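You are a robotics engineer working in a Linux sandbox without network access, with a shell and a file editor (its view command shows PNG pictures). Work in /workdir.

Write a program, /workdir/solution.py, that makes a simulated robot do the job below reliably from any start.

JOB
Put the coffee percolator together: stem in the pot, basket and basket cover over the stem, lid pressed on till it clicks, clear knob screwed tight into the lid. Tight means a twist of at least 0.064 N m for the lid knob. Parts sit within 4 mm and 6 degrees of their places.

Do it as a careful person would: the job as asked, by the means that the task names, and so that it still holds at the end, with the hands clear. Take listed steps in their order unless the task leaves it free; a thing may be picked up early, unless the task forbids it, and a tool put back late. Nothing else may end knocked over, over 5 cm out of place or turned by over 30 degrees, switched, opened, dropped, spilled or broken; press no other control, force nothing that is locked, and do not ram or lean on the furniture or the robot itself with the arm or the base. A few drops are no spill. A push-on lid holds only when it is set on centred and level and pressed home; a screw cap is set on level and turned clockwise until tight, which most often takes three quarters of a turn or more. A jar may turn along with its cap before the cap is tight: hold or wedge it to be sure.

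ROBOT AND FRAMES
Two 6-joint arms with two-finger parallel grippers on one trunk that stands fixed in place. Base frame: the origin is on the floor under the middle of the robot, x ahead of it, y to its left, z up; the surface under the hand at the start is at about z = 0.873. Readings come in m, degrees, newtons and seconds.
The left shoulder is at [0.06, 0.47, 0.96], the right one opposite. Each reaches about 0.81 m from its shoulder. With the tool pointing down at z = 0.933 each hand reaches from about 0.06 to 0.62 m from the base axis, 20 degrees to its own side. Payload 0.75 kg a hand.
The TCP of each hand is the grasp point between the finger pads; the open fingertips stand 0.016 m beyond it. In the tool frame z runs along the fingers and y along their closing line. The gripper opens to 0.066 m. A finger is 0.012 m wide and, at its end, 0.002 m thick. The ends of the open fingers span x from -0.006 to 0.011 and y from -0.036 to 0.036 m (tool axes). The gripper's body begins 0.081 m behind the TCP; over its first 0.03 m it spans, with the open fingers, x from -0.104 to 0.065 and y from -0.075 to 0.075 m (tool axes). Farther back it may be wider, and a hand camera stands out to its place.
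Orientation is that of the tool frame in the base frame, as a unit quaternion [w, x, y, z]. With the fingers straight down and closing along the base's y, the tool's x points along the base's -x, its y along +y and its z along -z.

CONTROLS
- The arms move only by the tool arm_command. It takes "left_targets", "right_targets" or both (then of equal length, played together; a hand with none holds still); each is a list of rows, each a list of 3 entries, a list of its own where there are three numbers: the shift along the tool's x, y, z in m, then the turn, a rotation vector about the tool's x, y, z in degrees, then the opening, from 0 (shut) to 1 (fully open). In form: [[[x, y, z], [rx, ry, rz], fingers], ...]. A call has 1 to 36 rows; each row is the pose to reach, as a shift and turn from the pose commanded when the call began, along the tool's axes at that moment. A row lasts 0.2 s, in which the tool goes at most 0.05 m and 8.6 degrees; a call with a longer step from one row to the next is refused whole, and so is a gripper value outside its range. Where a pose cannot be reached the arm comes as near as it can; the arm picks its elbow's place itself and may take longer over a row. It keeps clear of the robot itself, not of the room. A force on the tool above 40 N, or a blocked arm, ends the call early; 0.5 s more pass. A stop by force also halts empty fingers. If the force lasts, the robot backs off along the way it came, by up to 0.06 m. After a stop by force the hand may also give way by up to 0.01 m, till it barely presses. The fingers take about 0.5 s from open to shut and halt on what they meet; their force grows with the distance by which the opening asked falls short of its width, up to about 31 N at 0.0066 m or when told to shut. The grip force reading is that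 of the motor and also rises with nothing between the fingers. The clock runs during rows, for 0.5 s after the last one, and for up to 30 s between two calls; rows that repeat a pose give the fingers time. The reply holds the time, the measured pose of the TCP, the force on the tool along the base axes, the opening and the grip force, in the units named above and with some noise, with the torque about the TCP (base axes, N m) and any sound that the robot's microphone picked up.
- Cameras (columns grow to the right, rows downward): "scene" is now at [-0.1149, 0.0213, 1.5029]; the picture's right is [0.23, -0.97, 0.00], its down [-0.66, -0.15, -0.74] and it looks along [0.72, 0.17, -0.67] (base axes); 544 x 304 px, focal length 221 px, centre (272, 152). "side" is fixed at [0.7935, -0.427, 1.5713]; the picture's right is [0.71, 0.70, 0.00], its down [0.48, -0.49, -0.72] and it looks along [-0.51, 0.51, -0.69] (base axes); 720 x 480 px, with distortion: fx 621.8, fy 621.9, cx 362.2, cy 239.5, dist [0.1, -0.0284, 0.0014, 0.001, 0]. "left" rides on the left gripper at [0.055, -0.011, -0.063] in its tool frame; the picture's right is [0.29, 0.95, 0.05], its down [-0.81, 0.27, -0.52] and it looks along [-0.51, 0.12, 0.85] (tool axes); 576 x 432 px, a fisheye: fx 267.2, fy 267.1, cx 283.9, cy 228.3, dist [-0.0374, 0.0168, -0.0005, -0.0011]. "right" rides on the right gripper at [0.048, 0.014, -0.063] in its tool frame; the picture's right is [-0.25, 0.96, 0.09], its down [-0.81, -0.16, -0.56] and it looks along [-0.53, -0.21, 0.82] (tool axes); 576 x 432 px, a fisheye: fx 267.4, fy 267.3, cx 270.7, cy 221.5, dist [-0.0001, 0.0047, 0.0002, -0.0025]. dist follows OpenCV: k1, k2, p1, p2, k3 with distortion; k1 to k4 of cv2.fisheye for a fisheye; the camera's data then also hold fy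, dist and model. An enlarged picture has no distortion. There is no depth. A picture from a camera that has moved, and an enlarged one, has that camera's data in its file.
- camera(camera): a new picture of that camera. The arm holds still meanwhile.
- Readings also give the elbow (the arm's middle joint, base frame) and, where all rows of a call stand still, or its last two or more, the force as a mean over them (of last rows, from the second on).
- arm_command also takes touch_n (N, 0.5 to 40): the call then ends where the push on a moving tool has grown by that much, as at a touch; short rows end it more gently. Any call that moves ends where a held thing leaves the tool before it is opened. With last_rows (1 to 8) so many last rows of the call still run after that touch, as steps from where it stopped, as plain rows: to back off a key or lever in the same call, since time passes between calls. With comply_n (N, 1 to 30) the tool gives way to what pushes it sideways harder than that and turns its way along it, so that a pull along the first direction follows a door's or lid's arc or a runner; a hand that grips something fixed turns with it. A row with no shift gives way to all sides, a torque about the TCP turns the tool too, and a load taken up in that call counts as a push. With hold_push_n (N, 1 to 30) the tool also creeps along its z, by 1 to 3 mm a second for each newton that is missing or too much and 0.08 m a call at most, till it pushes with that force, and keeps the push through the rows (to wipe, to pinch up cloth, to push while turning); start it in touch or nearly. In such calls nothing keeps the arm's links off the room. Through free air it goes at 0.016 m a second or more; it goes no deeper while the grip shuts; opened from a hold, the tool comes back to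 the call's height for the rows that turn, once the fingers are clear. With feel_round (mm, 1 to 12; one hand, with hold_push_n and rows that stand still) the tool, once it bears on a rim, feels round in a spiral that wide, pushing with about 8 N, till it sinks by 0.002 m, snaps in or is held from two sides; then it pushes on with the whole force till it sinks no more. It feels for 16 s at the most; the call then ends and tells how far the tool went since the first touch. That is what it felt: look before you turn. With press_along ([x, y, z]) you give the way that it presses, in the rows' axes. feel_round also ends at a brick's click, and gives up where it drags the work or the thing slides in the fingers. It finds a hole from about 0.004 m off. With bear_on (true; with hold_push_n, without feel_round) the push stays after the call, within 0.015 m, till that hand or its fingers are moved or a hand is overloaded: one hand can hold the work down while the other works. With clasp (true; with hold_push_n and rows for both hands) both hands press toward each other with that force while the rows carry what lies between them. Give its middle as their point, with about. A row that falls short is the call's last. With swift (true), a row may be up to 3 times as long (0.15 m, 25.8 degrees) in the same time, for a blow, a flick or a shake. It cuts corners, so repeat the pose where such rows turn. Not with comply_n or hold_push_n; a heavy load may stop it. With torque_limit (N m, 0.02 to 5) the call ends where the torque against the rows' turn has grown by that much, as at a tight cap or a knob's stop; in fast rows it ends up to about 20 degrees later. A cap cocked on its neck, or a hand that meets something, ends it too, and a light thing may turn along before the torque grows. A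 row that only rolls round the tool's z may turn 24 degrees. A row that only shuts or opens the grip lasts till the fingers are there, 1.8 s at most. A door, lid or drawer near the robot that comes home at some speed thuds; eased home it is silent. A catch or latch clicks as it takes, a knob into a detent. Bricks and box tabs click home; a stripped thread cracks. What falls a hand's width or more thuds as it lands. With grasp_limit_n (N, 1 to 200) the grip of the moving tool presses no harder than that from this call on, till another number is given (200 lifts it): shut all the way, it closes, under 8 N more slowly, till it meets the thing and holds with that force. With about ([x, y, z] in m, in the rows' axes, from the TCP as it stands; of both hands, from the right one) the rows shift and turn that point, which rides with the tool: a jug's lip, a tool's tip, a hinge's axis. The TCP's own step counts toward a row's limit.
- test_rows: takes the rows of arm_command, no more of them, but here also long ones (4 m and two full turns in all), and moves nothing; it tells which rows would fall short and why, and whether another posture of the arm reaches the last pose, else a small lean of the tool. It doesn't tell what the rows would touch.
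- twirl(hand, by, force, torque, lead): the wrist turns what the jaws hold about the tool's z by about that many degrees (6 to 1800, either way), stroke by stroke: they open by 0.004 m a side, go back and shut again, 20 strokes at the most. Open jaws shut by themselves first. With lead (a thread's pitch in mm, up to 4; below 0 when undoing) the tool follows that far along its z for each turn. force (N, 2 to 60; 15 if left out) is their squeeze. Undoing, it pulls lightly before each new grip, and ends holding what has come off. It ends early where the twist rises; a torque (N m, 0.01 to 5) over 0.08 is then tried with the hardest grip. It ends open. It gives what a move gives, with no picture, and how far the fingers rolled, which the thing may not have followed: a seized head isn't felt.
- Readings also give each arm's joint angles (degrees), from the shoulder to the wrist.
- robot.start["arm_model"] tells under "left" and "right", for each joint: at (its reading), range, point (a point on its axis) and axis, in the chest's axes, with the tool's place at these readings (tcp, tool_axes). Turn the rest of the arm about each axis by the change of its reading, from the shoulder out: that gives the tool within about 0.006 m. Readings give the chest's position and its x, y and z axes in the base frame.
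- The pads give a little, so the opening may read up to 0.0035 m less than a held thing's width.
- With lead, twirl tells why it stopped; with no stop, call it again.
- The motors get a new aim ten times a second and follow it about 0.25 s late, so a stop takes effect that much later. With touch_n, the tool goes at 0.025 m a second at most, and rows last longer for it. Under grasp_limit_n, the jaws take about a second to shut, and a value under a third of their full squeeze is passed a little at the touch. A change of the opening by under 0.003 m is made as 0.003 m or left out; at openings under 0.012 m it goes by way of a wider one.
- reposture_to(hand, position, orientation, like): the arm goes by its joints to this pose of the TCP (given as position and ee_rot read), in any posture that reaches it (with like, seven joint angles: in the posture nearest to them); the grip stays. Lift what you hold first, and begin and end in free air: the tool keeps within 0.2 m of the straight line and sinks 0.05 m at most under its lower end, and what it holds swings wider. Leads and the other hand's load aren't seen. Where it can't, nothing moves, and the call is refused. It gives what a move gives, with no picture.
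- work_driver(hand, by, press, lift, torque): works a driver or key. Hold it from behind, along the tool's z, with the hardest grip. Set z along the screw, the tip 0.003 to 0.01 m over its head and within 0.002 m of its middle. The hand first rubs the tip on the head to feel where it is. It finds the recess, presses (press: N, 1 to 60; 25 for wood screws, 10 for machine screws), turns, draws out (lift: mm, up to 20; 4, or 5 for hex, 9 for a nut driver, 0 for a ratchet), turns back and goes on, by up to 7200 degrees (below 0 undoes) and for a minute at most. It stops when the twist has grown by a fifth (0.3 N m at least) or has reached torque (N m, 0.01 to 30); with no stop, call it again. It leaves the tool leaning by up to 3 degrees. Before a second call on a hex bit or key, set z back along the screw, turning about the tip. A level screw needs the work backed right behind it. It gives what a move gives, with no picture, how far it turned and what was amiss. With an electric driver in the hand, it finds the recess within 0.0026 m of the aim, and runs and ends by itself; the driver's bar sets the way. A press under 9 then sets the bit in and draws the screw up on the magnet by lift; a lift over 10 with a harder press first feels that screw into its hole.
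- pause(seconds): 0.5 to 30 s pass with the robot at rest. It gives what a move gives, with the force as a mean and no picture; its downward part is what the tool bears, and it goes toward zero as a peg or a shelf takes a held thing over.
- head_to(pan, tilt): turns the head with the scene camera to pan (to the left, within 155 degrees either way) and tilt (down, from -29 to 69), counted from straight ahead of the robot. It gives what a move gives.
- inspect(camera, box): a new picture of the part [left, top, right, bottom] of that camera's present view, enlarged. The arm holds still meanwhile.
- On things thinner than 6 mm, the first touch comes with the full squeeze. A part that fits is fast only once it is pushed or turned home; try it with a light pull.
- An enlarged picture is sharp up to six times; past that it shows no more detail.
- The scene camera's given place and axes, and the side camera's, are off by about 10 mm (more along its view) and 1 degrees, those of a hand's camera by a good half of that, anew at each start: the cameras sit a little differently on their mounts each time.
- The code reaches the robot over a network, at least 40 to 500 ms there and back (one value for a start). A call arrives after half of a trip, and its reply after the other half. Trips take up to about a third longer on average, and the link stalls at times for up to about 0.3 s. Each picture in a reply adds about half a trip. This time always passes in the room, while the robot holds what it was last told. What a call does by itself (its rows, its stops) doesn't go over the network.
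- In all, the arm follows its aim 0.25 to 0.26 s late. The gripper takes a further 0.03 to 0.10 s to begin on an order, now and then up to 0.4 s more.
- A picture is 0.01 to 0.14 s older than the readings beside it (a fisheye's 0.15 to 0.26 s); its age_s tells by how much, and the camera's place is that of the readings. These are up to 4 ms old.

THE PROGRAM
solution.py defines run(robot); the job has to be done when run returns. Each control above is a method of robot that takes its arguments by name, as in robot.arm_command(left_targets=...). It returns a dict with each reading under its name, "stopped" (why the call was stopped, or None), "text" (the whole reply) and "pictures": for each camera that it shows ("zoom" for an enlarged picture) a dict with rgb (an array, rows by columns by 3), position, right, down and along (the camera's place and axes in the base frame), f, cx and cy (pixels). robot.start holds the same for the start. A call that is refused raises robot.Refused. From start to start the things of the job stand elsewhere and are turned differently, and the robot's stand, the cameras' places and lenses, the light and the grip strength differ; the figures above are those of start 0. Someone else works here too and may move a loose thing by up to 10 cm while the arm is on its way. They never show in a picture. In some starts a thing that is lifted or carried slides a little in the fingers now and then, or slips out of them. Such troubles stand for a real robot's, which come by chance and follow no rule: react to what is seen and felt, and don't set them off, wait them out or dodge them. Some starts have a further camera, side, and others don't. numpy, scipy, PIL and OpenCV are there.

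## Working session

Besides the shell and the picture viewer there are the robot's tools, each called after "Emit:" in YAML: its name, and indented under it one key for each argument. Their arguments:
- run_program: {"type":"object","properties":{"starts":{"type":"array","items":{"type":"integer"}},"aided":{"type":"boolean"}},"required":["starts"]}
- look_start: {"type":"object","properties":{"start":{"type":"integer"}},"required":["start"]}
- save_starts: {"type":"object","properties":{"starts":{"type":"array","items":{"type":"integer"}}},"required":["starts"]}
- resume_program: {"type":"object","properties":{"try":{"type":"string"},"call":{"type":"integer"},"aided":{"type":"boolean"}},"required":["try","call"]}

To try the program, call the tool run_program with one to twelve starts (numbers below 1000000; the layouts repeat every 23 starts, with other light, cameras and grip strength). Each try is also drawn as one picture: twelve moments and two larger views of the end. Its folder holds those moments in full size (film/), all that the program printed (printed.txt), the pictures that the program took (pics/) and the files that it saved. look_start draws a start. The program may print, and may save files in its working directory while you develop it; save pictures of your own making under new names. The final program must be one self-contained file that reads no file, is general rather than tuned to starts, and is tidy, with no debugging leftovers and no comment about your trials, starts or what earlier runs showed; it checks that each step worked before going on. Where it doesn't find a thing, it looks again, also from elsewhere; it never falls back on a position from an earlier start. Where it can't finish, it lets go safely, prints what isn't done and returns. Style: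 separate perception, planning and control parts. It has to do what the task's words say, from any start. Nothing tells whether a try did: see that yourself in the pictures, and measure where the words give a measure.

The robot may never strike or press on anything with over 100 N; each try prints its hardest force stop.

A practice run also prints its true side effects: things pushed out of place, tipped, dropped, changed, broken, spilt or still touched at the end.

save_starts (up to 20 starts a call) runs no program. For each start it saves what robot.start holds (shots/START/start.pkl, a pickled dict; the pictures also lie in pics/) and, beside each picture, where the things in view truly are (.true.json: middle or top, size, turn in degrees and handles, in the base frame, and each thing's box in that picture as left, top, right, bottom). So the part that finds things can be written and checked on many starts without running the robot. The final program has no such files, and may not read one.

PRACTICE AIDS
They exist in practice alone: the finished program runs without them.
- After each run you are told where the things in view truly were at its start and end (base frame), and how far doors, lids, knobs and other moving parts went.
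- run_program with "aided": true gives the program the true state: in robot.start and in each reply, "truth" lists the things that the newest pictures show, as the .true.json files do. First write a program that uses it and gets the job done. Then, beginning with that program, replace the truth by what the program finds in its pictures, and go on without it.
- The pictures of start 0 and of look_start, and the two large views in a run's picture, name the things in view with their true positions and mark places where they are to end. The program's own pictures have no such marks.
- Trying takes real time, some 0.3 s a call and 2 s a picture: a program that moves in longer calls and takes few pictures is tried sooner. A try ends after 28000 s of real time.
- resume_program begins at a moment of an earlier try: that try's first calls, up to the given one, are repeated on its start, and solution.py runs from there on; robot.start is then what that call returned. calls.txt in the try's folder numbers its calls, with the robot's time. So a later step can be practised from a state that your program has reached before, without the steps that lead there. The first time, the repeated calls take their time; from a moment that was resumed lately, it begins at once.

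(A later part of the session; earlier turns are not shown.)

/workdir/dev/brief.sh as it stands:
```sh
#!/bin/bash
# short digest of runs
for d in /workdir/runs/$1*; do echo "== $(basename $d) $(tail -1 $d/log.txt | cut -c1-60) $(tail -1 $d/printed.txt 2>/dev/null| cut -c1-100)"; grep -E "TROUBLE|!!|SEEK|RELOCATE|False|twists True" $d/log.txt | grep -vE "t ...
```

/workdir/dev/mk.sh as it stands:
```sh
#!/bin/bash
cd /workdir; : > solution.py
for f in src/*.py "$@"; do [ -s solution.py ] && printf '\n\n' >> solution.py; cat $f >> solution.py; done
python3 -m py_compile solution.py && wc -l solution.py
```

Emit:
run_program:
  starts: [244,245,246,247,248,249,250,251,252,253,254,255]

```text
start 244: the program ran to its end; ended at 478 s after 259 calls; force stops 0; side effects: none; picture: runs/072_start244/film.png
truly, at the start (base frame, m): percolator pot middle [0.539, 0.056, 0.943], turned -81.0 degrees; percolator stem middle [0.288, 0.31, 0.947], turned -164.0 degrees; percolator basket middle [0.409, 0.313, 0.897], turned -50.0 degrees; basket cover middle [0.312, 0.177, 0.884], turned -46.0 degrees; percolator lid middle [0.398, -0.025, 0.891], turned -136.0 degrees; lid knob middle [0.401, 0.227, 0.889], turned -34.0 degrees; dial middle [0.551, 0.299, 0.922], turned to 0.0 degrees (shut 0.0, open 355.0); kitchen timer middle [0.551, 0.299, 0.892], turned -47.0 degrees; pepper shaker middle [0.621, 0.343, 0.919], turned -94.0 degrees; utensil drawer middle [0.44, 0.078, 0.745], slid to 0.0 (shut 0.0, open 0.36); salt shaker middle [0.674, 0.291, 0.916], turned -61.0 degrees
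truly, at the end (base frame, m): percolator pot middle [0.402, 0.173, 0.943], turned -102.0 degrees; percolator stem middle [0.406, 0.184, 0.951], turned -136.0 degrees; percolator basket middle [0.406, 0.184, 0.965], turned -87.0 degrees; basket cover middle [0.406, 0.184, 0.993], turned -79.0 degrees; percolator lid middle [0.405, 0.186, 1.02], turned -138.0 degrees; lid knob middle [0.405, 0.186, 1.044], turned 9.0 degrees; dial middle [0.551, 0.299, 0.922], turned to 0.0 degrees (shut 0.0, open 355.0); kitchen timer middle [0.551, 0.299, 0.892], turned -47.0 degrees; pepper shaker middle [0.621, 0.343, 0.919], turned -94.0 degrees; dish brush middle [0.62, 0.424, 0.895], turned 7.0 degrees
truly, parts that move: dial turns from 0 (shut) to 355 (open) degrees: 0 at the start, 0 to 0 on the way, 0 at the end; utensil drawer slides from 0 (shut) to 360 (open) mm: 0 at the start, 0 to 0 on the way, 0 at the end

start 245: the program ran to its end; ended at 604 s after 296 calls; force stops 0; side effects: none; picture: runs/072_start245/film.png
truly, at the start (base frame, m): percolator pot middle [0.59, 0.018, 0.944], turned -24.0 degrees; percolator stem middle [0.379, 0.159, 0.948], turned -89.0 degrees; percolator basket middle [0.483, 0.264, 0.898], turned -80.0 degrees; basket cover middle [0.396, 0.061, 0.886], turned 73.0 degrees; percolator lid middle [0.45, -0.244, 0.893], turned 68.0 degrees; lid knob middle [0.384, -0.036, 0.89], turned -172.0 degrees
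truly, at the end (base frame, m): percolator pot middle [0.428, 0.207, 0.944], turned -41.0 degrees; percolator stem middle [0.418, 0.214, 0.951], turned -84.0 degrees; percolator basket middle [0.419, 0.214, 0.966], turned -80.0 degrees; basket cover middle [0.418, 0.214, 0.994], turned 37.0 degrees; percolator lid middle [0.419, 0.215, 1.02], turned 133.0 degrees; lid knob middle [0.419, 0.215, 1.044], turned 93.0 degrees; enamel mug middle [0.594, -0.38, 0.918], turned -167.0 degrees
truly, parts that move: dial turns from 0 (shut) to 355 (open) degrees: 0 at the start, 0 to 0 on the way, 0 at the end; utensil drawer slides from 0 (shut) to 360 (open) mm: 0 at the start, 0 to 0 on the way, 0 at the end

start 246: the program ran to its end; ended at 474 s after 237 calls; force stops 0; side effects: none; picture: runs/072_start246/film.png
truly, at the start (base frame, m): percolator pot middle [0.54, 0.197, 0.928], turned -9.0 degrees; percolator stem middle [0.361, 0.329, 0.932], turned -126.0 degrees; percolator basket middle [0.457, 0.056, 0.884], turned -43.0 degrees; basket cover middle [0.363, 0.191, 0.871], turned 138.0 degrees; percolator lid middle [0.492, 0.316, 0.878], turned 109.0 degrees; lid knob middle [0.585, 0.029, 0.876], turned -131.0 degrees; dial middle [0.618, 0.382, 0.909], turned to 0.0 degrees (shut 0.0, open 355.0); kitchen timer middle [0.618, 0.382, 0.879], turned -76.0 degrees; wooden spoon middle [0.334, 0.196, 0.708], turned -75.0 degrees; turner middle [0.433, 0.209, 0.71], turned -79.0 degrees
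truly, at the end (base frame, m): percolator pot middle [0.472, 0.192, 0.928], turned -52.0 degrees; percolator stem middle [0.466, 0.201, 0.936], turned 111.0 degrees; percolator basket middle [0.466, 0.201, 0.95], turned -76.0 degrees; basket cover middle [0.466, 0.201, 0.978], turned 124.0 degrees; percolator lid middle [0.465, 0.202, 1.004], turned 45.0 degrees; lid knob middle [0.465, 0.202, 1.028], turned 99.0 degrees; dial middle [0.618, 0.382, 0.909], turned to 0.0 degrees (shut 0.0, open 355.0); kitchen timer middle [0.618, 0.382, 0.879], turned -76.0 degrees
truly, parts that move: dial turns from 0 (shut) to 355 (open) degrees: 0 at the start, 0 to 0 on the way, 0 at the end; utensil drawer slides from 0 (shut) to 360 (open) mm: 66.1 at the start, 66.1 to 66.1 on the way, 66.1 at the end

start 247: the program ran to its end; ended at 414 s after 220 calls; force stops 0; side effects: none; picture: runs/072_start247/film.png
truly, at the start (base frame, m): percolator pot middle [0.465, 0.137, 0.94], turned -56.0 degrees; percolator stem middle [0.273, 0.356, 0.944], turned 99.0 degrees; percolator basket middle [0.465, 0.377, 0.893], turned 106.0 degrees; basket cover middle [0.334, 0.138, 0.88], turned -85.0 degrees; percolator lid middle [0.453, -0.095, 0.887], turned -117.0 degrees; lid knob middle [0.364, 0.033, 0.885], turned -130.0 degrees; dial middle [0.591, 0.406, 0.918], turned to 0.0 degrees (shut 0.0, open 355.0); kitchen timer middle [0.591, 0.406, 0.887], turned -34.0 degrees; pepper shaker middle [0.639, 0.457, 0.912], turned -75.0 degrees; utensil drawer middle [0.452, 0.146, 0.74], slid to 0.0 (shut 0.0, open 0.36)
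truly, at the end (base frame, m): percolator pot middle [0.407, 0.187, 0.94], turned -85.0 degrees; percolator stem middle [0.408, 0.2, 0.948], turned -20.0 degrees; percolator basket middle [0.408, 0.2, 0.963], turned -2.0 degrees; basket cover middle [0.408, 0.2, 0.991], turned -103.0 degrees; percolator lid middle [0.406, 0.201, 1.018], turned -132.0 degrees; lid knob middle [0.406, 0.201, 1.043], turned 132.0 degrees; dial middle [0.591, 0.406, 0.918], turned to 0.0 degrees (shut 0.0, open 355.0); kitchen timer middle [0.591, 0.406, 0.887], turned -34.0 degrees; pepper shaker middle [0.639, 0.457, 0.912], turned -75.0 degrees; dish brush middle [0.586, 0.502, 0.89], turned 15.0 degrees
truly, parts that move: dial turns from 0 (shut) to 355 (open) degrees: 0 at the start, 0 to 0 on the way, 0 at the end; utensil drawer slides from 0 (shut) to 360 (open) mm: 0 at the start, 0 to 0 on the way, 0 at the end

start 248: the program ran to its end; ended at 489 s after 231 calls; force stops 0; side effects: none; picture: runs/072_start248/film.png
truly, at the start (base frame, m): percolator pot middle [0.497, 0.078, 0.926], turned -74.0 degrees; percolator stem middle [0.342, 0.259, 0.93], turned 69.0 degrees; percolator basket middle [0.441, 0.278, 0.882], turned -16.0 degrees; basket cover middle [0.373, 0.153, 0.869], turned -92.0 degrees; percolator lid middle [0.461, -0.08, 0.876], turned -111.0 degrees; lid knob middle [0.341, 0.037, 0.874], turned 86.0 degrees; dial middle [0.626, 0.249, 0.908], turned to 0.0 degrees (shut 0.0, open 355.0); tea bag middle [0.592, -0.162, 0.863]; kitchen timer middle [0.626, 0.249, 0.877], turned -50.0 degrees; tea bag middle [0.589, -0.227, 0.863]; utensil drawer middle [0.453, 0.011, 0.73], slid to 0.0 (shut 0.0, open 0.36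)
truly, at the end (base frame, m): percolator pot middle [0.4, 0.171, 0.926], turned -100.0 degrees; percolator stem middle [0.403, 0.183, 0.933], turned 130.0 degrees; percolator basket middle [0.403, 0.183, 0.947], turned -22.0 degrees; basket cover middle [0.402, 0.183, 0.975], turned -79.0 degrees; percolator lid middle [0.402, 0.184, 1.0], turned -105.0 degrees; lid knob middle [0.402, 0.184, 1.024], turned 178.0 degrees; enamel mug middle [0.62, -0.321, 0.901], turned 152.0 degrees; enamel mug middle [0.633, -0.472, 0.901], turned -130.0 degrees
truly, parts that move: dial turns from 0 (shut) to 355 (open) degrees: 0 at the start, 0 to 0 on the way, 0 at the end; utensil drawer slides from 0 (shut) to 360 (open) mm: 0 at the start, 0 to 0 on the way, 0 at the end; spray bottle trigger turns from 0 (shut) to 20 (open) degrees: -0 at the start, -0 to -0 on the way, -0 at the end

start 249: the program ran to its end; ended at 611 s after 290 calls; force stops 0; side effects: none; picture: runs/072_start249/film.png
truly, at the start (base frame, m): percolator pot middle [0.575, 0.068, 0.945], turned -166.0 degrees; percolator stem middle [0.403, 0.252, 0.949], turned -94.0 degrees; percolator basket middle [0.532, 0.216, 0.899], turned 80.0 degrees; basket cover middle [0.392, 0.117, 0.887], turned 70.0 degrees; percolator lid middle [0.505, -0.178, 0.893], turned -126.0 degrees; lid knob middle [0.399, 0.016, 0.891], turned -4.0 degrees; wooden spoon middle [0.341, 0.116, 0.724], turned -84.0 degrees; utensil drawer middle [0.438, 0.005, 0.747], slid to 0.0679 (shut 0.0, open 0.36); tea strainer middle [0.392, -0.181, 0.74], turned -76.0 degrees; turner middle [0.442, 0.113, 0.726], turned -88.0 degrees
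truly, at the end (base frame, m): percolator pot middle [0.415, 0.214, 0.945], turned 164.0 degrees; percolator stem middle [0.427, 0.209, 0.953], turned -147.0 degrees; percolator basket middle [0.427, 0.209, 0.967], turned 7.0 degrees; basket cover middle [0.427, 0.209, 0.995], turned 91.0 degrees; percolator lid middle [0.427, 0.211, 1.022], turned -119.0 degrees; lid knob middle [0.427, 0.211, 1.046], turned -163.0 degrees
truly, parts that move: utensil drawer slides from 0 (shut) to 360 (open) mm: 67.9 at the start, 67.9 to 67.9 on the way, 67.9 at the end; dial turns from 0 (shut) to 355 (open) degrees: 0 at the start, 0 to 0 on the way, 0 at the end

start 250: the program ran to its end; ended at 659 s after 322 calls; force stops 0; side effects: none; picture: runs/072_start250/film.png
truly, at the start (base frame, m): percolator pot middle [0.556, -0.002, 0.936], turned -83.0 degrees; percolator stem middle [0.441, 0.132, 0.94], turned -109.0 degrees; percolator basket middle [0.543, 0.203, 0.892], turned -17.0 degrees; basket cover middle [0.41, 0.027, 0.88], turned -5.0 degrees; percolator lid middle [0.44, -0.221, 0.886], turned 36.0 degrees; lid knob middle [0.466, -0.134, 0.884], turned 41.0 degrees
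truly, at the end (base frame, m): percolator pot middle [0.46, 0.182, 0.936], turned -75.0 degrees; percolator stem middle [0.457, 0.193, 0.943], turned -67.0 degrees; percolator basket middle [0.457, 0.193, 0.957], turned -3.0 degrees; basket cover middle [0.457, 0.193, 0.984], turned -3.0 degrees; percolator lid middle [0.457, 0.194, 1.01], turned 67.0 degrees; lid knob middle [0.457, 0.194, 1.033], turned -177.0 degrees; enamel mug middle [0.589, -0.459, 0.909], turned 149.0 degrees; tea bag middle [0.625, -0.334, 0.874]
truly, parts that move: dial turns from 0 (shut) to 355 (open) degrees: 0 at the start, 0 to 0 on the way, 0 at the end; utensil drawer slides from 0 (shut) to 360 (open) mm: 0 at the start, 0 to 0 on the way, 0 at the end

start 251: the program ran to its end; ended at 605 s after 286 calls; force stops 0; side effects: none; picture: runs/072_start251/film.png
truly, at the start (base frame, m): percolator pot middle [0.421, 0.043, 0.947], turned 99.0 degrees; percolator stem middle [0.312, 0.018, 0.951], turned -31.0 degrees; percolator basket middle [0.361, -0.139, 0.901], turned 179.0 degrees; basket cover middle [0.328, 0.188, 0.888], turned -93.0 degrees; percolator lid middle [0.457, 0.198, 0.895], turned 35.0 degrees; lid knob middle [0.539, -0.015, 0.893], turned 86.0 degrees; tea bag middle [0.547, -0.199, 0.882]; tea bag middle [0.54, -0.264, 0.882]; utensil drawer middle [0.417, -0.019, 0.749], slid to 0.0 (shut 0.0, open 0.36); dial middle [0.621, 0.183, 0.926], turned to 0.0 degrees (shut 0.0, open 355.0); kitchen timer middle [0.621, 0.183, 0.896], turned -92.0 degrees
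truly, at the end (base frame, m): percolator pot middle [0.346, 0.129, 0.947], turned 53.0 degrees; percolator stem middle [0.338, 0.118, 0.954], turned -83.0 degrees; percolator basket middle [0.339, 0.118, 0.969], turned 156.0 degrees; basket cover middle [0.339, 0.118, 0.997], turned 168.0 degrees; percolator lid middle [0.338, 0.118, 1.024], turned -30.0 degrees; lid knob middle [0.338, 0.118, 1.048], turned 168.0 degrees; tea bag middle [0.54, -0.264, 0.882]; enamel mug middle [0.572, -0.511, 0.917], turned -133.0 degrees; tea bag middle [0.547, -0.199, 0.882]; enamel mug middle [0.624, -0.388, 0.917], turned -164.0 degrees
truly, parts that move: utensil drawer slides from 0 (shut) to 360 (open) mm: 0 at the start, 0 to 0 on the way, 0 at the end; dial turns from 0 (shut) to 355 (open) degrees: 0 at the start, 0 to 0 on the way, 0 at the end

start 252: the program ran to its end; ended at 783 s after 320 calls; force stops 0; side effects: none; picture: runs/072_start252/film.png
truly, at the start (base frame, m): percolator pot middle [0.532, -0.007, 0.939], turned 30.0 degrees; percolator stem middle [0.428, 0.218, 0.942], turned -114.0 degrees; percolator basket middle [0.561, 0.216, 0.893], turned 69.0 degrees; basket cover middle [0.407, 0.113, 0.881], turned -17.0 degrees; percolator lid middle [0.439, -0.178, 0.887], turned -24.0 degrees; lid knob middle [0.338, -0.1, 0.885], turned -43.0 degrees; tea bag middle [0.599, -0.231, 0.874]; tea bag middle [0.584, -0.294, 0.874]
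truly, at the end (base frame, m): percolator pot middle [0.441, 0.169, 0.939], turned -35.0 degrees; percolator stem middle [0.43, 0.177, 0.946], turned 162.0 degrees; percolator basket middle [0.43, 0.177, 0.961], turned 25.0 degrees; basket cover middle [0.43, 0.177, 0.988], turned -111.0 degrees; percolator lid middle [0.43, 0.177, 1.015], turned -40.0 degrees; lid knob middle [0.43, 0.177, 1.039], turned 103.0 degrees; enamel mug middle [0.583, -0.543, 0.908], turned -141.0 degrees; tea bag middle [0.584, -0.294, 0.874]; enamel mug middle [0.617, -0.421, 0.908], turned 129.0 degrees
truly, parts that move: dial turns from 0 (shut) to 355 (open) degrees: 0 at the start, 0 to 0 on the way, 0 at the end; utensil drawer slides from 0 (shut) to 360 (open) mm: 0 at the start, 0 to 0 on the way, 0 at the end

start 253: the program ran to its end; ended at 616 s after 290 calls; force stops 0; side effects: none; picture: runs/072_start253/film.png
truly, at the start (base frame, m): percolator pot middle [0.541, 0.065, 0.941], turned -45.0 degrees; percolator stem middle [0.358, 0.275, 0.945], turned -163.0 degrees; percolator basket middle [0.449, -0.141, 0.896], turned 26.0 degrees; basket cover middle [0.395, 0.148, 0.883], turned -98.0 degrees; percolator lid middle [0.489, 0.288, 0.89], turned -48.0 degrees; lid knob middle [0.339, 0.007, 0.888], turned 55.0 degrees; tea bag middle [0.582, -0.167, 0.877]; tea bag middle [0.572, -0.231, 0.877]; tea strainer middle [0.342, -0.152, 0.735], turned -86.0 degrees; wooden spoon middle [0.343, 0.15, 0.72], turned -94.0 degrees; dial middle [0.667, 0.213, 0.921], turned to 0.0 degrees (shut 0.0, open 355.0); utensil drawer middle [0.419, 0.024, 0.744], slid to 0.0425 (shut 0.0, open 0.36); kitchen timer middle [0.667, 0.213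, 0.891], turned -82.0 degrees
truly, at the end (base frame, m): percolator pot middle [0.397, 0.168, 0.941], turned -70.0 degrees; percolator stem middle [0.394, 0.18, 0.949], turned -176.0 degrees; percolator basket middle [0.394, 0.18, 0.963], turned 56.0 degrees; basket cover middle [0.394, 0.18, 0.991], turned -129.0 degrees; percolator lid middle [0.393, 0.181, 1.017], turned -96.0 degrees; lid knob middle [0.393, 0.181, 1.041], turned -83.0 degrees; enamel mug middle [0.551, -0.372, 0.912], turned 152.0 degrees; enamel mug middle [0.599, -0.527, 0.912], turned -112.0 degrees; tea bag middle [0.572, -0.231, 0.877]
truly, parts that move: dial turns from 0 (shut) to 355 (open) degrees: 0 at the start, 0 to 0 on the way, 0 at the end; utensil drawer slides from 0 (shut) to 360 (open) mm: 42.5 at the start, 42.5 to 42.5 on the way, 42.5 at the end

start 254: the program ran to its end; ended at 738 s after 325 calls; force stops 0; side effects: none; picture: runs/072_start254/film.png
truly, at the start (base frame, m): percolator pot middle [0.497, 0.04, 0.939], turned -78.0 degrees; percolator stem middle [0.366, 0.245, 0.943], turned 49.0 degrees; percolator basket middle [0.499, 0.213, 0.892], turned -107.0 degrees; basket cover middle [0.381, 0.106, 0.879], turned -98.0 degrees; percolator lid middle [0.474, -0.181, 0.886], turned 72.0 degrees; lid knob middle [0.341, -0.021, 0.884], turned 35.0 degrees; tea bag middle [0.596, -0.203, 0.872]; tea bag middle [0.587, -0.267, 0.872]; dial middle [0.644, 0.181, 0.917], turned to 0.0 degrees (shut 0.0, open 355.0); utensil drawer middle [0.472, -0.019, 0.739], slid to 0.0 (shut 0.0, open 0.36)
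truly, at the end (base frame, m): percolator pot middle [0.383, 0.162, 0.939], turned -98.0 degrees; percolator stem middle [0.384, 0.174, 0.947], turned 22.0 degrees; percolator basket middle [0.384, 0.173, 0.962], turned -116.0 degrees; basket cover middle [0.384, 0.174, 0.99], turned 111.0 degrees; percolator lid middle [0.385, 0.175, 1.017], turned 85.0 degrees; lid knob middle [0.385, 0.175, 1.042], turned -153.0 degrees; tea bag middle [0.587, -0.267, 0.872]; enamel mug middle [0.61, -0.515, 0.906], turned -135.0 degrees; enamel mug middle [0.645, -0.355, 0.906], turned 107.0 degrees
truly, parts that move: dial turns from 0 (shut) to 355 (open) degrees: 0 at the start, 0 to 0 on the way, 0 at the end; utensil drawer slides from 0 (shut) to 360 (open) mm: 0 at the start, 0 to 0 on the way, 0 at the end

start 255: the program ran to its end; ended at 807 s after 397 calls; force stops 0; side effects: none; picture: runs/072_start255/film.png
truly, at the start (base frame, m): percolator pot middle [0.553, 0.04, 0.932], turned -3.0 degrees; percolator stem middle [0.405, -0.035, 0.936], turned 153.0 degrees; percolator basket middle [0.446, -0.172, 0.885], turned -169.0 degrees; basket cover middle [0.54, 0.166, 0.872], turned 134.0 degrees; percolator lid middle [0.389, 0.167, 0.879], turned -94.0 degrees; lid knob middle [0.435, 0.05, 0.876], turned 48.0 degrees; dial middle [0.667, 0.174, 0.909], turned to 0.0 degrees (shut 0.0, open 355.0); tea bag middle [0.579, -0.207, 0.865]; tea bag middle [0.567, -0.271, 0.865]; wooden spoon middle [0.366, 0.115, 0.709], turned -96.0 degrees; kitchen timer middle [0.667, 0.174, 0.879], turned -99.0 degrees; utensil drawer middle [0.437, -0.014, 0.732], slid to 0.0278 (shut 0.0, open 0.36)
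truly, at the end (base frame, m): percolator pot middle [0.435, 0.199, 0.932], turned -27.0 degrees; percolator stem middle [0.423, 0.206, 0.94], turned 161.0 degrees; percolator basket middle [0.423, 0.207, 0.955], turned -112.0 degrees; basket cover middle [0.423, 0.207, 0.983], turned 119.0 degrees; percolator lid middle [0.424, 0.205, 1.011], turned -113.0 degrees; lid knob middle [0.424, 0.205, 1.036], turned -95.0 degrees; enamel mug middle [0.562, -0.356, 0.899], turned 128.0 degrees; tea bag middle [0.567, -0.271, 0.865]; enamel mug middle [0.598, -0.531, 0.899], turned -156.0 degrees
truly, parts that move: dial turns from 0 (shut) to 355 (open) degrees: 0 at the start, 0 to 0 on the way, 0 at the end; utensil drawer slides from 0 (shut) to 360 (open) mm: 27.8 at the start, 27.8 to 27.8 on the way, 27.8 at the end
```

```bash
cd /workdir; dev/brief.sh 072 8; dev/mk.sh; md5sum solution.py snap/solution_final4.py; grep -nE "pickle|open\(|truth|/workdir" solution.py | head -3; python3 -m pyflakes solution.py 2>&1 | head -5
```

```text
== 072_start244 [259 478s] END 
[256 470s]   twists True 27 [6, 8, 10, 9, 9, 12, 10, 7, 8, 5, 10, 9, 10, 17, 27, 35]
== 072_start245 [296 603s] END 
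[98 213s]   lower False miss [ -0.6   0.2 -65.4] depth 62.4 q [34.7 25.3 58.3  3.4 67.  -6.9]
[104 221s]   lower False miss [ -0.7   0.7 -65.3] depth 62.4 q [34.7 25.2 58.5  3.5 66.6 -6.8]
[175 369s] !! None stopped in row 6 (right hand): the held thing left the tool; the commanded pose is now the measured one
[177 372s] SEEK  lid
[293 595s]   twists True 24 [7, 12, 9, 9, 8, 10, 10, 10, 12, 12, 14, 13, 8, 12, 20, 25]
== 072_start246 [237 474s] END 
[48 113s] SEEK  pot
[48 113s] SEEK_IN_POT  pot
[234 465s]   twists True 25 [11, 9, 10, 6, 8, 8, 9, 3, 6, 6, 7, 6, 16, 13, 19, 23]
== 072_start247 [220 414s] END 
[217 406s]   twists True 24 [7, 7, 12, 10, 8, 7, 10, 11, 8, 13, 5, 9, 13, 17, 34, 32]
== 072_start248 [231 489s] END 
[43 102s] SEEK  stem
[227 475s]   twists True 32 [5, 9, 8, 9, 8, 15, 11, 5, 9, 6, 8, 7, 8, 10, 22, 22]
== 072_start249 [290 610s] END 
[287 602s]   twists True 27 [6, 9, 10, 11, 10, 10, 10, 11, 12, 11, 13, 6, 8, 14, 20, 33]
== 072_start250 [322 658s] END 
[319 649s]   twists True 29 [7, 9, 11, 8, 12, 11, 8, 8, 11, 8, 9, 13, 11, 7, 20, 25]
== 072_start251 [286 605s] END 
[282 593s]   twists True 31 [13, 8, 9, 12, 12, 7, 8, 10, 7, 10, 10, 8, 12, 19, 24, 24]
== 072_start252 [320 783s] END 
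[79 228s] TROUBLE the stem is not where it was expected
[81 234s] SEEK  stem
[317 772s]   twists True 30 [6, 6, 9, 4, 3, 4, 12, 6, 5, 6, 6, 12, 29, 14, 25, 24]
== 072_start253 [290 616s] END 
[119 291s] TROUBLE the basket is not where it was expected
[121 296s] SEEK  basket
[287 608s]   twists True 26 [12, 6, 8, 9, 8, 11, 8, 9, 8, 8, 8, 7, 10, 17, 30, 26]
== 072_start254 [325 738s] END 
[145 344s] TROUBLE the pot is not where it was expected
[145 344s] SEEK  pot
[145 344s] SEEK_IN_POT  pot
[145 344s]   face False
[249 576s] TROUBLE the knob is not where it was expected
[251 581s] SEEK  knob
[322 729s]   twists True 28 [10, 9, 8, 9, 8, 11, 9, 9, 9, 13, 10, 14, 12, 9, 24, 28]
== 072_start255 [397 807s] END 
[186 402s] !! None stopped in row 1 (left hand): the held thing left the tool; the commanded pose is now the measured one
[188 406s] SEEK  cover
[201 437s] TROUBLE the fingers have not got hold of the cover
[205 443s] TROUBLE the cover is not where it was expected
[207 448s] SEEK  cover
[394 799s]   twists True 26 [12, 8, 13, 8, 9, 13, 11, 8, 10, 11, 10, 11, 10, 14, 23, 25]
2625 solution.py
fb227601170350278e55d1951856c7a0  solution.py
fb227601170350278e55d1951856c7a0  snap/solution_final4.py
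python3.13: No module named pyflakes
```

Emit:
run_program:
  starts: [256,257,258,259,260,261,262,263,264,265,266,267]

```text
start 256: the program ran to its end; ended at 737 s after 328 calls; force stops 0; side effects: none; picture: runs/073_start256/film.png
truly, at the start (base frame, m): percolator pot middle [0.577, -0.025, 0.932], turned -55.0 degrees; percolator stem middle [0.398, 0.201, 0.936], turned -91.0 degrees; percolator basket middle [0.434, -0.217, 0.886], turned 180.0 degrees; basket cover middle [0.416, 0.069, 0.873], turned 126.0 degrees; percolator lid middle [0.52, 0.132, 0.88], turned -54.0 degrees; lid knob middle [0.408, -0.025, 0.878], turned 103.0 degrees; wooden spoon middle [0.353, 0.057, 0.71], turned -94.0 degrees; utensil drawer middle [0.429, -0.069, 0.734], slid to 0.0525 (shut 0.0, open 0.36); dial middle [0.678, 0.137, 0.911], turned to 0.0 degrees (shut 0.0, open 355.0)
truly, at the end (base frame, m): percolator pot middle [0.4, 0.157, 0.932], turned -120.0 degrees; percolator stem middle [0.408, 0.168, 0.94], turned -138.0 degrees; percolator basket middle [0.407, 0.168, 0.955], turned 100.0 degrees; basket cover middle [0.407, 0.168, 0.983], turned 78.0 degrees; percolator lid middle [0.407, 0.169, 1.01], turned 171.0 degrees; lid knob middle [0.407, 0.169, 1.035], turned -47.0 degrees; enamel mug middle [0.576, -0.415, 0.903], turned 127.0 degrees; tea bag middle [0.593, -0.325, 0.866]
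truly, parts that move: utensil drawer slides from 0 (shut) to 360 (open) mm: 52.5 at the start, 52.5 to 52.5 on the way, 52.5 at the end; dial turns from 0 (shut) to 355 (open) degrees: 0 at the start, 0 to 0 on the way, 0 at the end

start 257: the program ran to its end; ended at 452 s after 260 calls; force stops 0; side effects: none; picture: runs/073_start257/film.png
truly, at the start (base frame, m): percolator pot middle [0.513, 0.063, 0.941], turned -94.0 degrees; percolator stem middle [0.324, 0.269, 0.945], turned 164.0 degrees; percolator basket middle [0.456, 0.29, 0.896], turned -93.0 degrees; basket cover middle [0.37, 0.173, 0.884], turned -68.0 degrees; percolator lid middle [0.382, -0.037, 0.89], turned 97.0 degrees; lid knob middle [0.307, 0.115, 0.888], turned -174.0 degrees; dial middle [0.609, 0.268, 0.922], turned to 0.0 degrees (shut 0.0, open 355.0); kitchen timer middle [0.609, 0.268, 0.891], turned -82.0 degrees; enamel mug middle [0.571, -0.268, 0.912], turned 158.0 degrees; enamel mug middle [0.638, -0.42, 0.912], turned -127.0 degrees; utensil drawer middle [0.434, 0.053, 0.744], slid to 0.0 (shut 0.0, open 0.36); salt shaker middle [0.694, 0.234, 0.915], turned -35.0 degrees
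truly, at the end (base frame, m): percolator pot middle [0.428, 0.196, 0.941], turned -95.0 degrees; percolator stem middle [0.43, 0.209, 0.949], turned 54.0 degrees; percolator basket middle [0.43, 0.209, 0.963], turned 136.0 degrees; basket cover middle [0.43, 0.208, 0.991], turned 21.0 degrees; percolator lid middle [0.329, 0.087, 0.89], turned 117.0 degrees; lid knob middle [0.329, 0.087, 0.919], turned -163.0 degrees; enamel mug middle [0.571, -0.268, 0.912], turned 158.0 degrees; dial middle [0.609, 0.268, 0.922], turned to 0.0 degrees (shut 0.0, open 355.0); kitchen timer middle [0.609, 0.268, 0.891], turned -82.0 degrees; enamel mug middle [0.638, -0.42, 0.912], turned -127.0 degrees
truly, parts that move: dial turns from 0 (shut) to 355 (open) degrees: 0 at the start, 0 to 0 on the way, 0 at the end; utensil drawer slides from 0 (shut) to 360 (open) mm: 0 at the start, 0 to 0 on the way, 0 at the end
Not done: the knob is not fitted; the knob is not screwed tight; the pot cannot be found

start 258: the program ran to its end; ended at 708 s after 341 calls; force stops 0; side effects: none; picture: runs/073_start258/film.png
truly, at the start (base frame, m): percolator pot middle [0.528, 0.037, 0.933], turned -106.0 degrees; percolator stem middle [0.436, 0.288, 0.937], turned -75.0 degrees; percolator basket middle [0.52, 0.209, 0.889], turned -7.0 degrees; basket cover middle [0.413, 0.187, 0.877], turned -100.0 degrees; percolator lid middle [0.46, -0.127, 0.883], turned -49.0 degrees; lid knob middle [0.69, 0.124, 0.881], turned 13.0 degrees; tea strainer middle [0.364, -0.144, 0.731], turned -87.0 degrees; wooden spoon middle [0.369, 0.157, 0.714], turned -95.0 degrees; tea bag middle [0.616, -0.164, 0.871]; tea bag middle [0.606, -0.228, 0.871]; utensil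 drawer middle [0.444, 0.03, 0.738], slid to 0.0545 (shut 0.0, open 0.36); enamel mug middle [0.573, -0.333, 0.905], turned 177.0 degrees
truly, at the end (base frame, m): percolator pot middle [0.481, 0.282, 0.933], turned -149.0 degrees; percolator stem middle [0.491, 0.288, 0.94], turned -132.0 degrees; percolator basket middle [0.49, 0.288, 0.954], turned -57.0 degrees; basket cover middle [0.49, 0.288, 0.981], turned -112.0 degrees; percolator lid middle [0.492, 0.289, 1.007], turned -50.0 degrees; lid knob middle [0.492, 0.289, 1.03], turned -172.0 degrees; enamel mug middle [0.573, -0.333, 0.905], turned 177.0 degrees; enamel mug middle [0.604, -0.519, 0.905], turned -95.0 degrees
truly, parts that move: utensil drawer slides from 0 (shut) to 360 (open) mm: 54.5 at the start, 54.5 to 54.5 on the way, 54.5 at the end; dial turns from 0 (shut) to 355 (open) degrees: 0 at the start, 0 to 0 on the way, 0 at the end; spray bottle trigger turns from 0 (shut) to 20 (open) degrees: -0 at the start, -0 to -0 on the way, -0 at the end

start 259: the program ran to its end; ended at 433 s after 233 calls; force stops 0; side effects: none; picture: runs/073_start259/film.png
truly, at the start (base frame, m): percolator pot middle [0.498, 0.128, 0.941], turned -147.0 degrees; percolator stem middle [0.336, 0.286, 0.945], turned 45.0 degrees; percolator basket middle [0.38, -0.108, 0.895], turned -155.0 degrees; basket cover middle [0.343, 0.113, 0.882], turned -111.0 degrees; percolator lid middle [0.454, 0.288, 0.889], turned 155.0 degrees; lid knob middle [0.416, 0.018, 0.887], turned 58.0 degrees; dial middle [0.562, 0.286, 0.92], turned to 0.0 degrees (shut 0.0, open 355.0); kitchen timer middle [0.562, 0.286, 0.89], turned -48.0 degrees; tea bag middle [0.58, -0.092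, 0.876]; tea bag middle [0.583, -0.157, 0.876]; utensil drawer middle [0.423, 0.065, 0.743], slid to 0.0 (shut 0.0, open 0.36); enamel mug middle [0.605, -0.253, 0.91], turned 151.0 degrees
truly, at the end (base frame, m): percolator pot middle [0.363, 0.16, 0.941], turned -166.0 degrees; percolator stem middle [0.376, 0.164, 0.949], turned 5.0 degrees; percolator basket middle [0.375, 0.164, 0.964], turned -161.0 degrees; basket cover middle [0.375, 0.164, 0.992], turned -90.0 degrees; percolator lid middle [0.375, 0.164, 1.018], turned 104.0 degrees; lid knob middle [0.375, 0.164, 1.043], turned -60.0 degrees; dial middle [0.562, 0.286, 0.92], turned to 0.0 degrees (shut 0.0, open 355.0); kitchen timer middle [0.562, 0.286, 0.89], turned -48.0 degrees; enamel mug middle [0.605, -0.253, 0.91], turned 151.0 degrees
truly, parts that move: dial turns from 0 (shut) to 355 (open) degrees: 0 at the start, 0 to 0 on the way, 0 at the end; utensil drawer slides from 0 (shut) to 360 (open) mm: 0 at the start, 0 to 0 on the way, 0 at the end

start 260: the program ran to its end; ended at 696 s after 319 calls; force stops 0; side effects: none; picture: runs/073_start260/film.png
truly, at the start (base frame, m): percolator pot middle [0.594, 0.05, 0.936], turned 95.0 degrees; percolator stem middle [0.38, 0.285, 0.94], turned 175.0 degrees; percolator basket middle [0.515, 0.287, 0.89], turned 92.0 degrees; basket cover middle [0.412, 0.024, 0.877], turned -62.0 degrees; percolator lid middle [0.433, -0.188, 0.884], turned -14.0 degrees; lid knob middle [0.464, 0.205, 0.881], turned 10.0 degrees; tea strainer middle [0.343, -0.152, 0.73], turned -84.0 degrees; tea bag middle [0.594, -0.16, 0.87]; wooden spoon middle [0.335, 0.15, 0.714], turned -92.0 degrees; tea bag middle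 [0.586, -0.225, 0.87]; utensil drawer middle [0.415, 0.026, 0.737], slid to 0.0528 (shut 0.0, open 0.36)
truly, at the end (base frame, m): percolator pot middle [0.414, 0.19, 0.936], turned 56.0 degrees; percolator stem middle [0.407, 0.18, 0.944], turned -133.0 degrees; percolator basket middle [0.408, 0.179, 0.959], turned 77.0 degrees; basket cover middle [0.408, 0.179, 0.987], turned -108.0 degrees; percolator lid middle [0.407, 0.18, 1.014], turned -10.0 degrees; lid knob middle [0.407, 0.18, 1.038], turned 71.0 degrees; enamel mug middle [0.619, -0.517, 0.906], turned -133.0 degrees; tea bag middle [0.586, -0.225, 0.87]
truly, parts that move: utensil drawer slides from 0 (shut) to 360 (open) mm: 52.8 at the start, 52.8 to 52.8 on the way, 52.8 at the end; dial turns from 0 (shut) to 355 (open) degrees: 0 at the start, 0 to 0 on the way, 0 at the end

start 261: the program ran to its end; ended at 600 s after 284 calls; force stops 0; side effects: none; picture: runs/073_start261/film.png
truly, at the start (base frame, m): percolator pot middle [0.508, 0.014, 0.931], turned -56.0 degrees; percolator stem middle [0.353, 0.227, 0.935], turned 62.0 degrees; percolator basket middle [0.351, -0.061, 0.888], turned -163.0 degrees; basket cover middle [0.358, 0.095, 0.876], turned -69.0 degrees; percolator lid middle [0.449, 0.192, 0.882], turned 175.0 degrees; lid knob middle [0.38, -0.173, 0.88], turned -49.0 degrees; dial middle [0.604, 0.182, 0.914], turned to 0.0 degrees (shut 0.0, open 355.0); kitchen timer middle [0.604, 0.182, 0.884], turned -79.0 degrees; utensil drawer middle [0.467, -0.046, 0.737], slid to 0.0 (shut 0.0, open 0.36)
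truly, at the end (base frame, m): percolator pot middle [0.351, 0.089, 0.931], turned -84.0 degrees; percolator stem middle [0.35, 0.1, 0.939], turned 46.0 degrees; percolator basket middle [0.35, 0.1, 0.953], turned -147.0 degrees; basket cover middle [0.35, 0.1, 0.979], turned -129.0 degrees; percolator lid middle [0.351, 0.101, 1.005], turned -145.0 degrees; lid knob middle [0.351, 0.101, 1.028], turned 42.0 degrees
truly, parts that move: dial turns from 0 (shut) to 355 (open) degrees: 0 at the start, 0 to 0 on the way, 0 at the end; utensil drawer slides from 0 (shut) to 360 (open) mm: 0 at the start, 0 to 0 on the way, 0 at the end; spray bottle trigger turns from 0 (shut) to 20 (open) degrees: -0 at the start, -0 to -0 on the way, -0 at the end

start 262: the program ran to its end; ended at 491 s after 267 calls; force stops 0; side effects: none; picture: runs/073_start262/film.png
truly, at the start (base frame, m): percolator pot middle [0.517, 0.013, 0.929], turned 13.0 degrees; percolator stem middle [0.408, 0.26, 0.932], turned -48.0 degrees; percolator basket middle [0.371, -0.096, 0.885], turned -57.0 degrees; basket cover middle [0.346, 0.086, 0.873], turned -112.0 degrees; percolator lid middle [0.479, 0.167, 0.88], turned 75.0 degrees; lid knob middle [0.369, -0.006, 0.878], turned -88.0 degrees; dial middle [0.61, 0.226, 0.912], turned to 0.0 degrees (shut 0.0, open 355.0); tea bag middle [0.607, -0.127, 0.867]; tea bag middle [0.61, -0.192, 0.867]; kitchen timer middle [0.61, 0.226, 0.881], turned -65.0 degrees; utensil drawer middle [0.452, 0.031, 0.734], slid to 0.0 (shut 0.0, open 0.36)
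truly, at the end (base frame, m): percolator pot middle [0.351, 0.103, 0.929], turned -13.0 degrees; percolator stem middle [0.34, 0.107, 0.936], turned -5.0 degrees; percolator basket middle [0.339, 0.107, 0.95], turned -65.0 degrees; basket cover middle [0.339, 0.107, 0.976], turned -91.0 degrees; percolator lid middle [0.339, 0.106, 1.002], turned 38.0 degrees; lid knob middle [0.339, 0.106, 1.025], turned 134.0 degrees; dial middle [0.61, 0.226, 0.912], turned to 0.0 degrees (shut 0.0, open 355.0)
truly, parts that move: dial turns from 0 (shut) to 355 (open) degrees: 0 at the start, 0 to 0 on the way, 0 at the end; utensil drawer slides from 0 (shut) to 360 (open) mm: 0 at the start, 0 to 0 on the way, 0 at the end

start 263: the program ran to its end; ended at 584 s after 316 calls; force stops 0; side effects: none; picture: runs/073_start263/film.png
truly, at the start (base frame, m): percolator pot middle [0.52, 0.052, 0.931], turned -31.0 degrees; percolator stem middle [0.325, 0.275, 0.935], turned 2.0 degrees; percolator basket middle [0.44, 0.271, 0.884], turned -62.0 degrees; basket cover middle [0.374, 0.006, 0.871], turned -66.0 degrees; percolator lid middle [0.474, -0.185, 0.878], turned 52.0 degrees; lid knob middle [0.403, 0.348, 0.876], turned 129.0 degrees; dial middle [0.585, 0.278, 0.909], turned to 0.0 degrees (shut 0.0, open 355.0); kitchen timer middle [0.585, 0.278, 0.879], turned -78.0 degrees; tea bag middle [0.606, -0.093, 0.865]; tea bag middle [0.613, -0.158, 0.865]; utensil drawer middle [0.444, 0.058, 0.732], slid to 0.0 (shut 0.0, open 0.36)
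truly, at the end (base frame, m): percolator pot middle [0.416, 0.171, 0.931], turned -65.0 degrees; percolator stem middle [0.41, 0.183, 0.939], turned -60.0 degrees; percolator basket middle [0.41, 0.183, 0.954], turned -101.0 degrees; basket cover middle [0.41, 0.183, 0.983], turned -111.0 degrees; percolator lid middle [0.411, 0.183, 1.01], turned 66.0 degrees; lid knob middle [0.411, 0.183, 1.035], turned 151.0 degrees; dial middle [0.585, 0.278, 0.909], turned to 0.0 degrees (shut 0.0, open 355.0); kitchen timer middle [0.585, 0.278, 0.879], turned -78.0 degrees; dish brush middle [0.618, 0.396, 0.882], turned 8.0 degrees
truly, parts that move: dial turns from 0 (shut) to 355 (open) degrees: 0 at the start, 0 to 0 on the way, 0 at the end; utensil drawer slides from 0 (shut) to 360 (open) mm: 0 at the start, 0 to 0 on the way, 0 at the end; linen drawer slides from 0 (shut) to 360 (open) mm: 0 at the start, 0 to 0 on the way, 0 at the end

start 264: the program ran to its end; ended at 474 s after 237 calls; force stops 0; side effects: none; picture: runs/073_start264/film.png
truly, at the start (base frame, m): percolator pot middle [0.487, 0.106, 0.929], turned 25.0 degrees; percolator stem middle [0.344, 0.253, 0.932], turned 73.0 degrees; percolator basket middle [0.46, 0.27, 0.885], turned 105.0 degrees; basket cover middle [0.319, 0.072, 0.873], turned -177.0 degrees; percolator lid middle [0.409, -0.07, 0.879], turned -120.0 degrees; lid knob middle [0.401, 0.204, 0.877], turned -81.0 degrees; dial middle [0.571, 0.314, 0.911], turned to 0.0 degrees (shut 0.0, open 355.0); kitchen timer middle [0.571, 0.314, 0.881], turned -59.0 degrees; tea bag middle [0.6, -0.079, 0.867]; tea bag middle [0.605, -0.144, 0.867]; utensil drawer middle [0.439, 0.074, 0.734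], slid to 0.0 (shut 0.0, open 0.36); pepper shaker middle [0.647, 0.334, 0.907], turned -93.0 degrees
truly, at the end (base frame, m): percolator pot middle [0.349, 0.09, 0.929], turned -3.0 degrees; percolator stem middle [0.338, 0.09, 0.936], turned 24.0 degrees; percolator basket middle [0.338, 0.09, 0.95], turned 39.0 degrees; basket cover middle [0.338, 0.09, 0.977], turned 177.0 degrees; percolator lid middle [0.337, 0.091, 1.002], turned -146.0 degrees; lid knob middle [0.337, 0.091, 1.025], turned 31.0 degrees; dial middle [0.571, 0.314, 0.911], turned to 0.0 degrees (shut 0.0, open 355.0); kitchen timer middle [0.571, 0.314, 0.881], turned -59.0 degrees; enamel mug middle [0.592, -0.288, 0.903], turned -146.0 degrees; pepper shaker middle [0.647, 0.334, 0.907], turned -93.0 degrees
truly, parts that move: dial turns from 0 (shut) to 355 (open) degrees: 0 at the start, 0 to 0 on the way, 0 at the end; utensil drawer slides from 0 (shut) to 360 (open) mm: 0 at the start, 0 to 0 on the way, 0 at the end

start 265: the program ran to its end; ended at 679 s after 323 calls; force stops 0; side effects: none; picture: runs/073_start265/film.png
truly, at the start (base frame, m): percolator pot middle [0.507, 0.025, 0.933], turned 138.0 degrees; percolator stem middle [0.313, 0.249, 0.937], turned -12.0 degrees; percolator basket middle [0.375, -0.201, 0.887], turned 11.0 degrees; basket cover middle [0.326, 0.03, 0.875], turned 18.0 degrees; percolator lid middle [0.429, 0.235, 0.881], turned -11.0 degrees; lid knob middle [0.519, -0.09, 0.879], turned 26.0 degrees; dial middle [0.553, 0.215, 0.913], turned to 0.0 degrees (shut 0.0, open 355.0); kitchen timer middle [0.553, 0.215, 0.882], turned -102.0 degrees; tea bag middle [0.581, -0.182, 0.868]; utensil drawer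 middle [0.434, -0.016, 0.735], slid to 0.0 (shut 0.0, open 0.36); tea bag middle [0.581, -0.247, 0.868]
truly, at the end (base frame, m): percolator pot middle [0.343, 0.135, 0.933], turned 116.0 degrees; percolator stem middle [0.348, 0.122, 0.941], turned -31.0 degrees; percolator basket middle [0.348, 0.121, 0.956], turned 5.0 degrees; basket cover middle [0.348, 0.122, 0.984], turned 11.0 degrees; percolator lid middle [0.348, 0.123, 1.01], turned -57.0 degrees; lid knob middle [0.348, 0.123, 1.035], turned 79.0 degrees; enamel mug middle [0.566, -0.392, 0.905], turned 169.0 degrees; dial middle [0.553, 0.215, 0.913], turned to 0.0 degrees (shut 0.0, open 355.0); kitchen timer middle [0.553, 0.215, 0.882], turned -102.0 degrees; tea bag middle [0.581, -0.247, 0.868]
truly, parts that move: dial turns from 0 (shut) to 355 (open) degrees: 0 at the start, 0 to 0 on the way, 0 at the end; utensil drawer slides from 0 (shut) to 360 (open) mm: 0 at the start, 0 to 0 on the way, 0 at the end; spray bottle trigger turns from 0 (shut) to 20 (open) degrees: -0 at the start, -0 to -0 on the way, -0 at the end

start 266: the program ran to its end; ended at 514 s after 257 calls; force stops 0; side effects: none; picture: runs/073_start266/film.png
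truly, at the start (base frame, m): percolator pot middle [0.496, -0.05, 0.939], turned -75.0 degrees; percolator stem middle [0.363, 0.243, 0.943], turned 66.0 degrees; percolator basket middle [0.33, -0.113, 0.893], turned 173.0 degrees; basket cover middle [0.36, 0.081, 0.88], turned -65.0 degrees; percolator lid middle [0.474, 0.282, 0.887], turned 101.0 degrees; lid knob middle [0.447, 0.177, 0.885], turned -39.0 degrees; tea bag middle [0.575, -0.168, 0.873]; tea bag middle [0.568, -0.232, 0.873]; utensil drawer middle [0.444, 0.012, 0.74], slid to 0.0 (shut 0.0, open 0.36); dial middle [0.65, 0.197, 0.918], turned to 0.0 degrees (shut 0.0, open 355.0)
truly, at the end (base frame, m): percolator pot middle [0.337, 0.082, 0.939], turned -113.0 degrees; percolator stem middle [0.343, 0.094, 0.947], turned 6.0 degrees; percolator basket middle [0.343, 0.093, 0.962], turned 164.0 degrees; basket cover middle [0.343, 0.093, 0.991], turned -131.0 degrees; percolator lid middle [0.342, 0.094, 1.018], turned 20.0 degrees; lid knob middle [0.342, 0.094, 1.043], turned 119.0 degrees; enamel mug middle [0.578, -0.341, 0.911], turned -150.0 degrees; enamel mug middle [0.601, -0.479, 0.911], turned -133.0 degrees; tea bag middle [0.568, -0.232, 0.873]
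truly, parts that move: utensil drawer slides from 0 (shut) to 360 (open) mm: 0 at the start, 0 to 0 on the way, 0 at the end; dial turns from 0 (shut) to 355 (open) degrees: 0 at the start, 0 to 0 on the way, 0 at the end

start 267: the program ran to its end; ended at 459 s after 256 calls; force stops 0; side effects: none; picture: runs/073_start267/film.png
truly, at the start (base frame, m): percolator pot middle [0.539, 0.056, 0.943], turned -81.0 degrees; percolator stem middle [0.288, 0.31, 0.947], turned -164.0 degrees; percolator basket middle [0.409, 0.313, 0.897], turned -50.0 degrees; basket cover middle [0.312, 0.177, 0.884], turned -46.0 degrees; percolator lid middle [0.398, -0.025, 0.891], turned -136.0 degrees; lid knob middle [0.401, 0.227, 0.889], turned -34.0 degrees; dial middle [0.551, 0.299, 0.922], turned to 0.0 degrees (shut 0.0, open 355.0); kitchen timer middle [0.551, 0.299, 0.892], turned -47.0 degrees; pepper shaker middle [0.621, 0.343, 0.919], turned -94.0 degrees
truly, at the end (base frame, m): percolator pot middle [0.381, 0.146, 0.943], turned -110.0 degrees; percolator stem middle [0.386, 0.157, 0.951], turned -143.0 degrees; percolator basket middle [0.386, 0.158, 0.965], turned -94.0 degrees; basket cover middle [0.386, 0.158, 0.993], turned -89.0 degrees; percolator lid middle [0.386, 0.159, 1.02], turned -155.0 degrees; lid knob middle [0.386, 0.159, 1.044], turned 126.0 degrees; dial middle [0.551, 0.299, 0.922], turned to 0.0 degrees (shut 0.0, open 355.0); kitchen timer middle [0.551, 0.299, 0.892], turned -47.0 degrees; pepper shaker middle [0.621, 0.343, 0.919], turned -94.0 degrees; dish brush middle [0.62, 0.424, 0.895], turned 7.0 degrees
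truly, parts that move: dial turns from 0 (shut) to 355 (open) degrees: 0 at the start, 0 to 0 on the way, 0 at the end; utensil drawer slides from 0 (shut) to 360 (open) mm: 0 at the start, 0 to 0 on the way, 0 at the end
```

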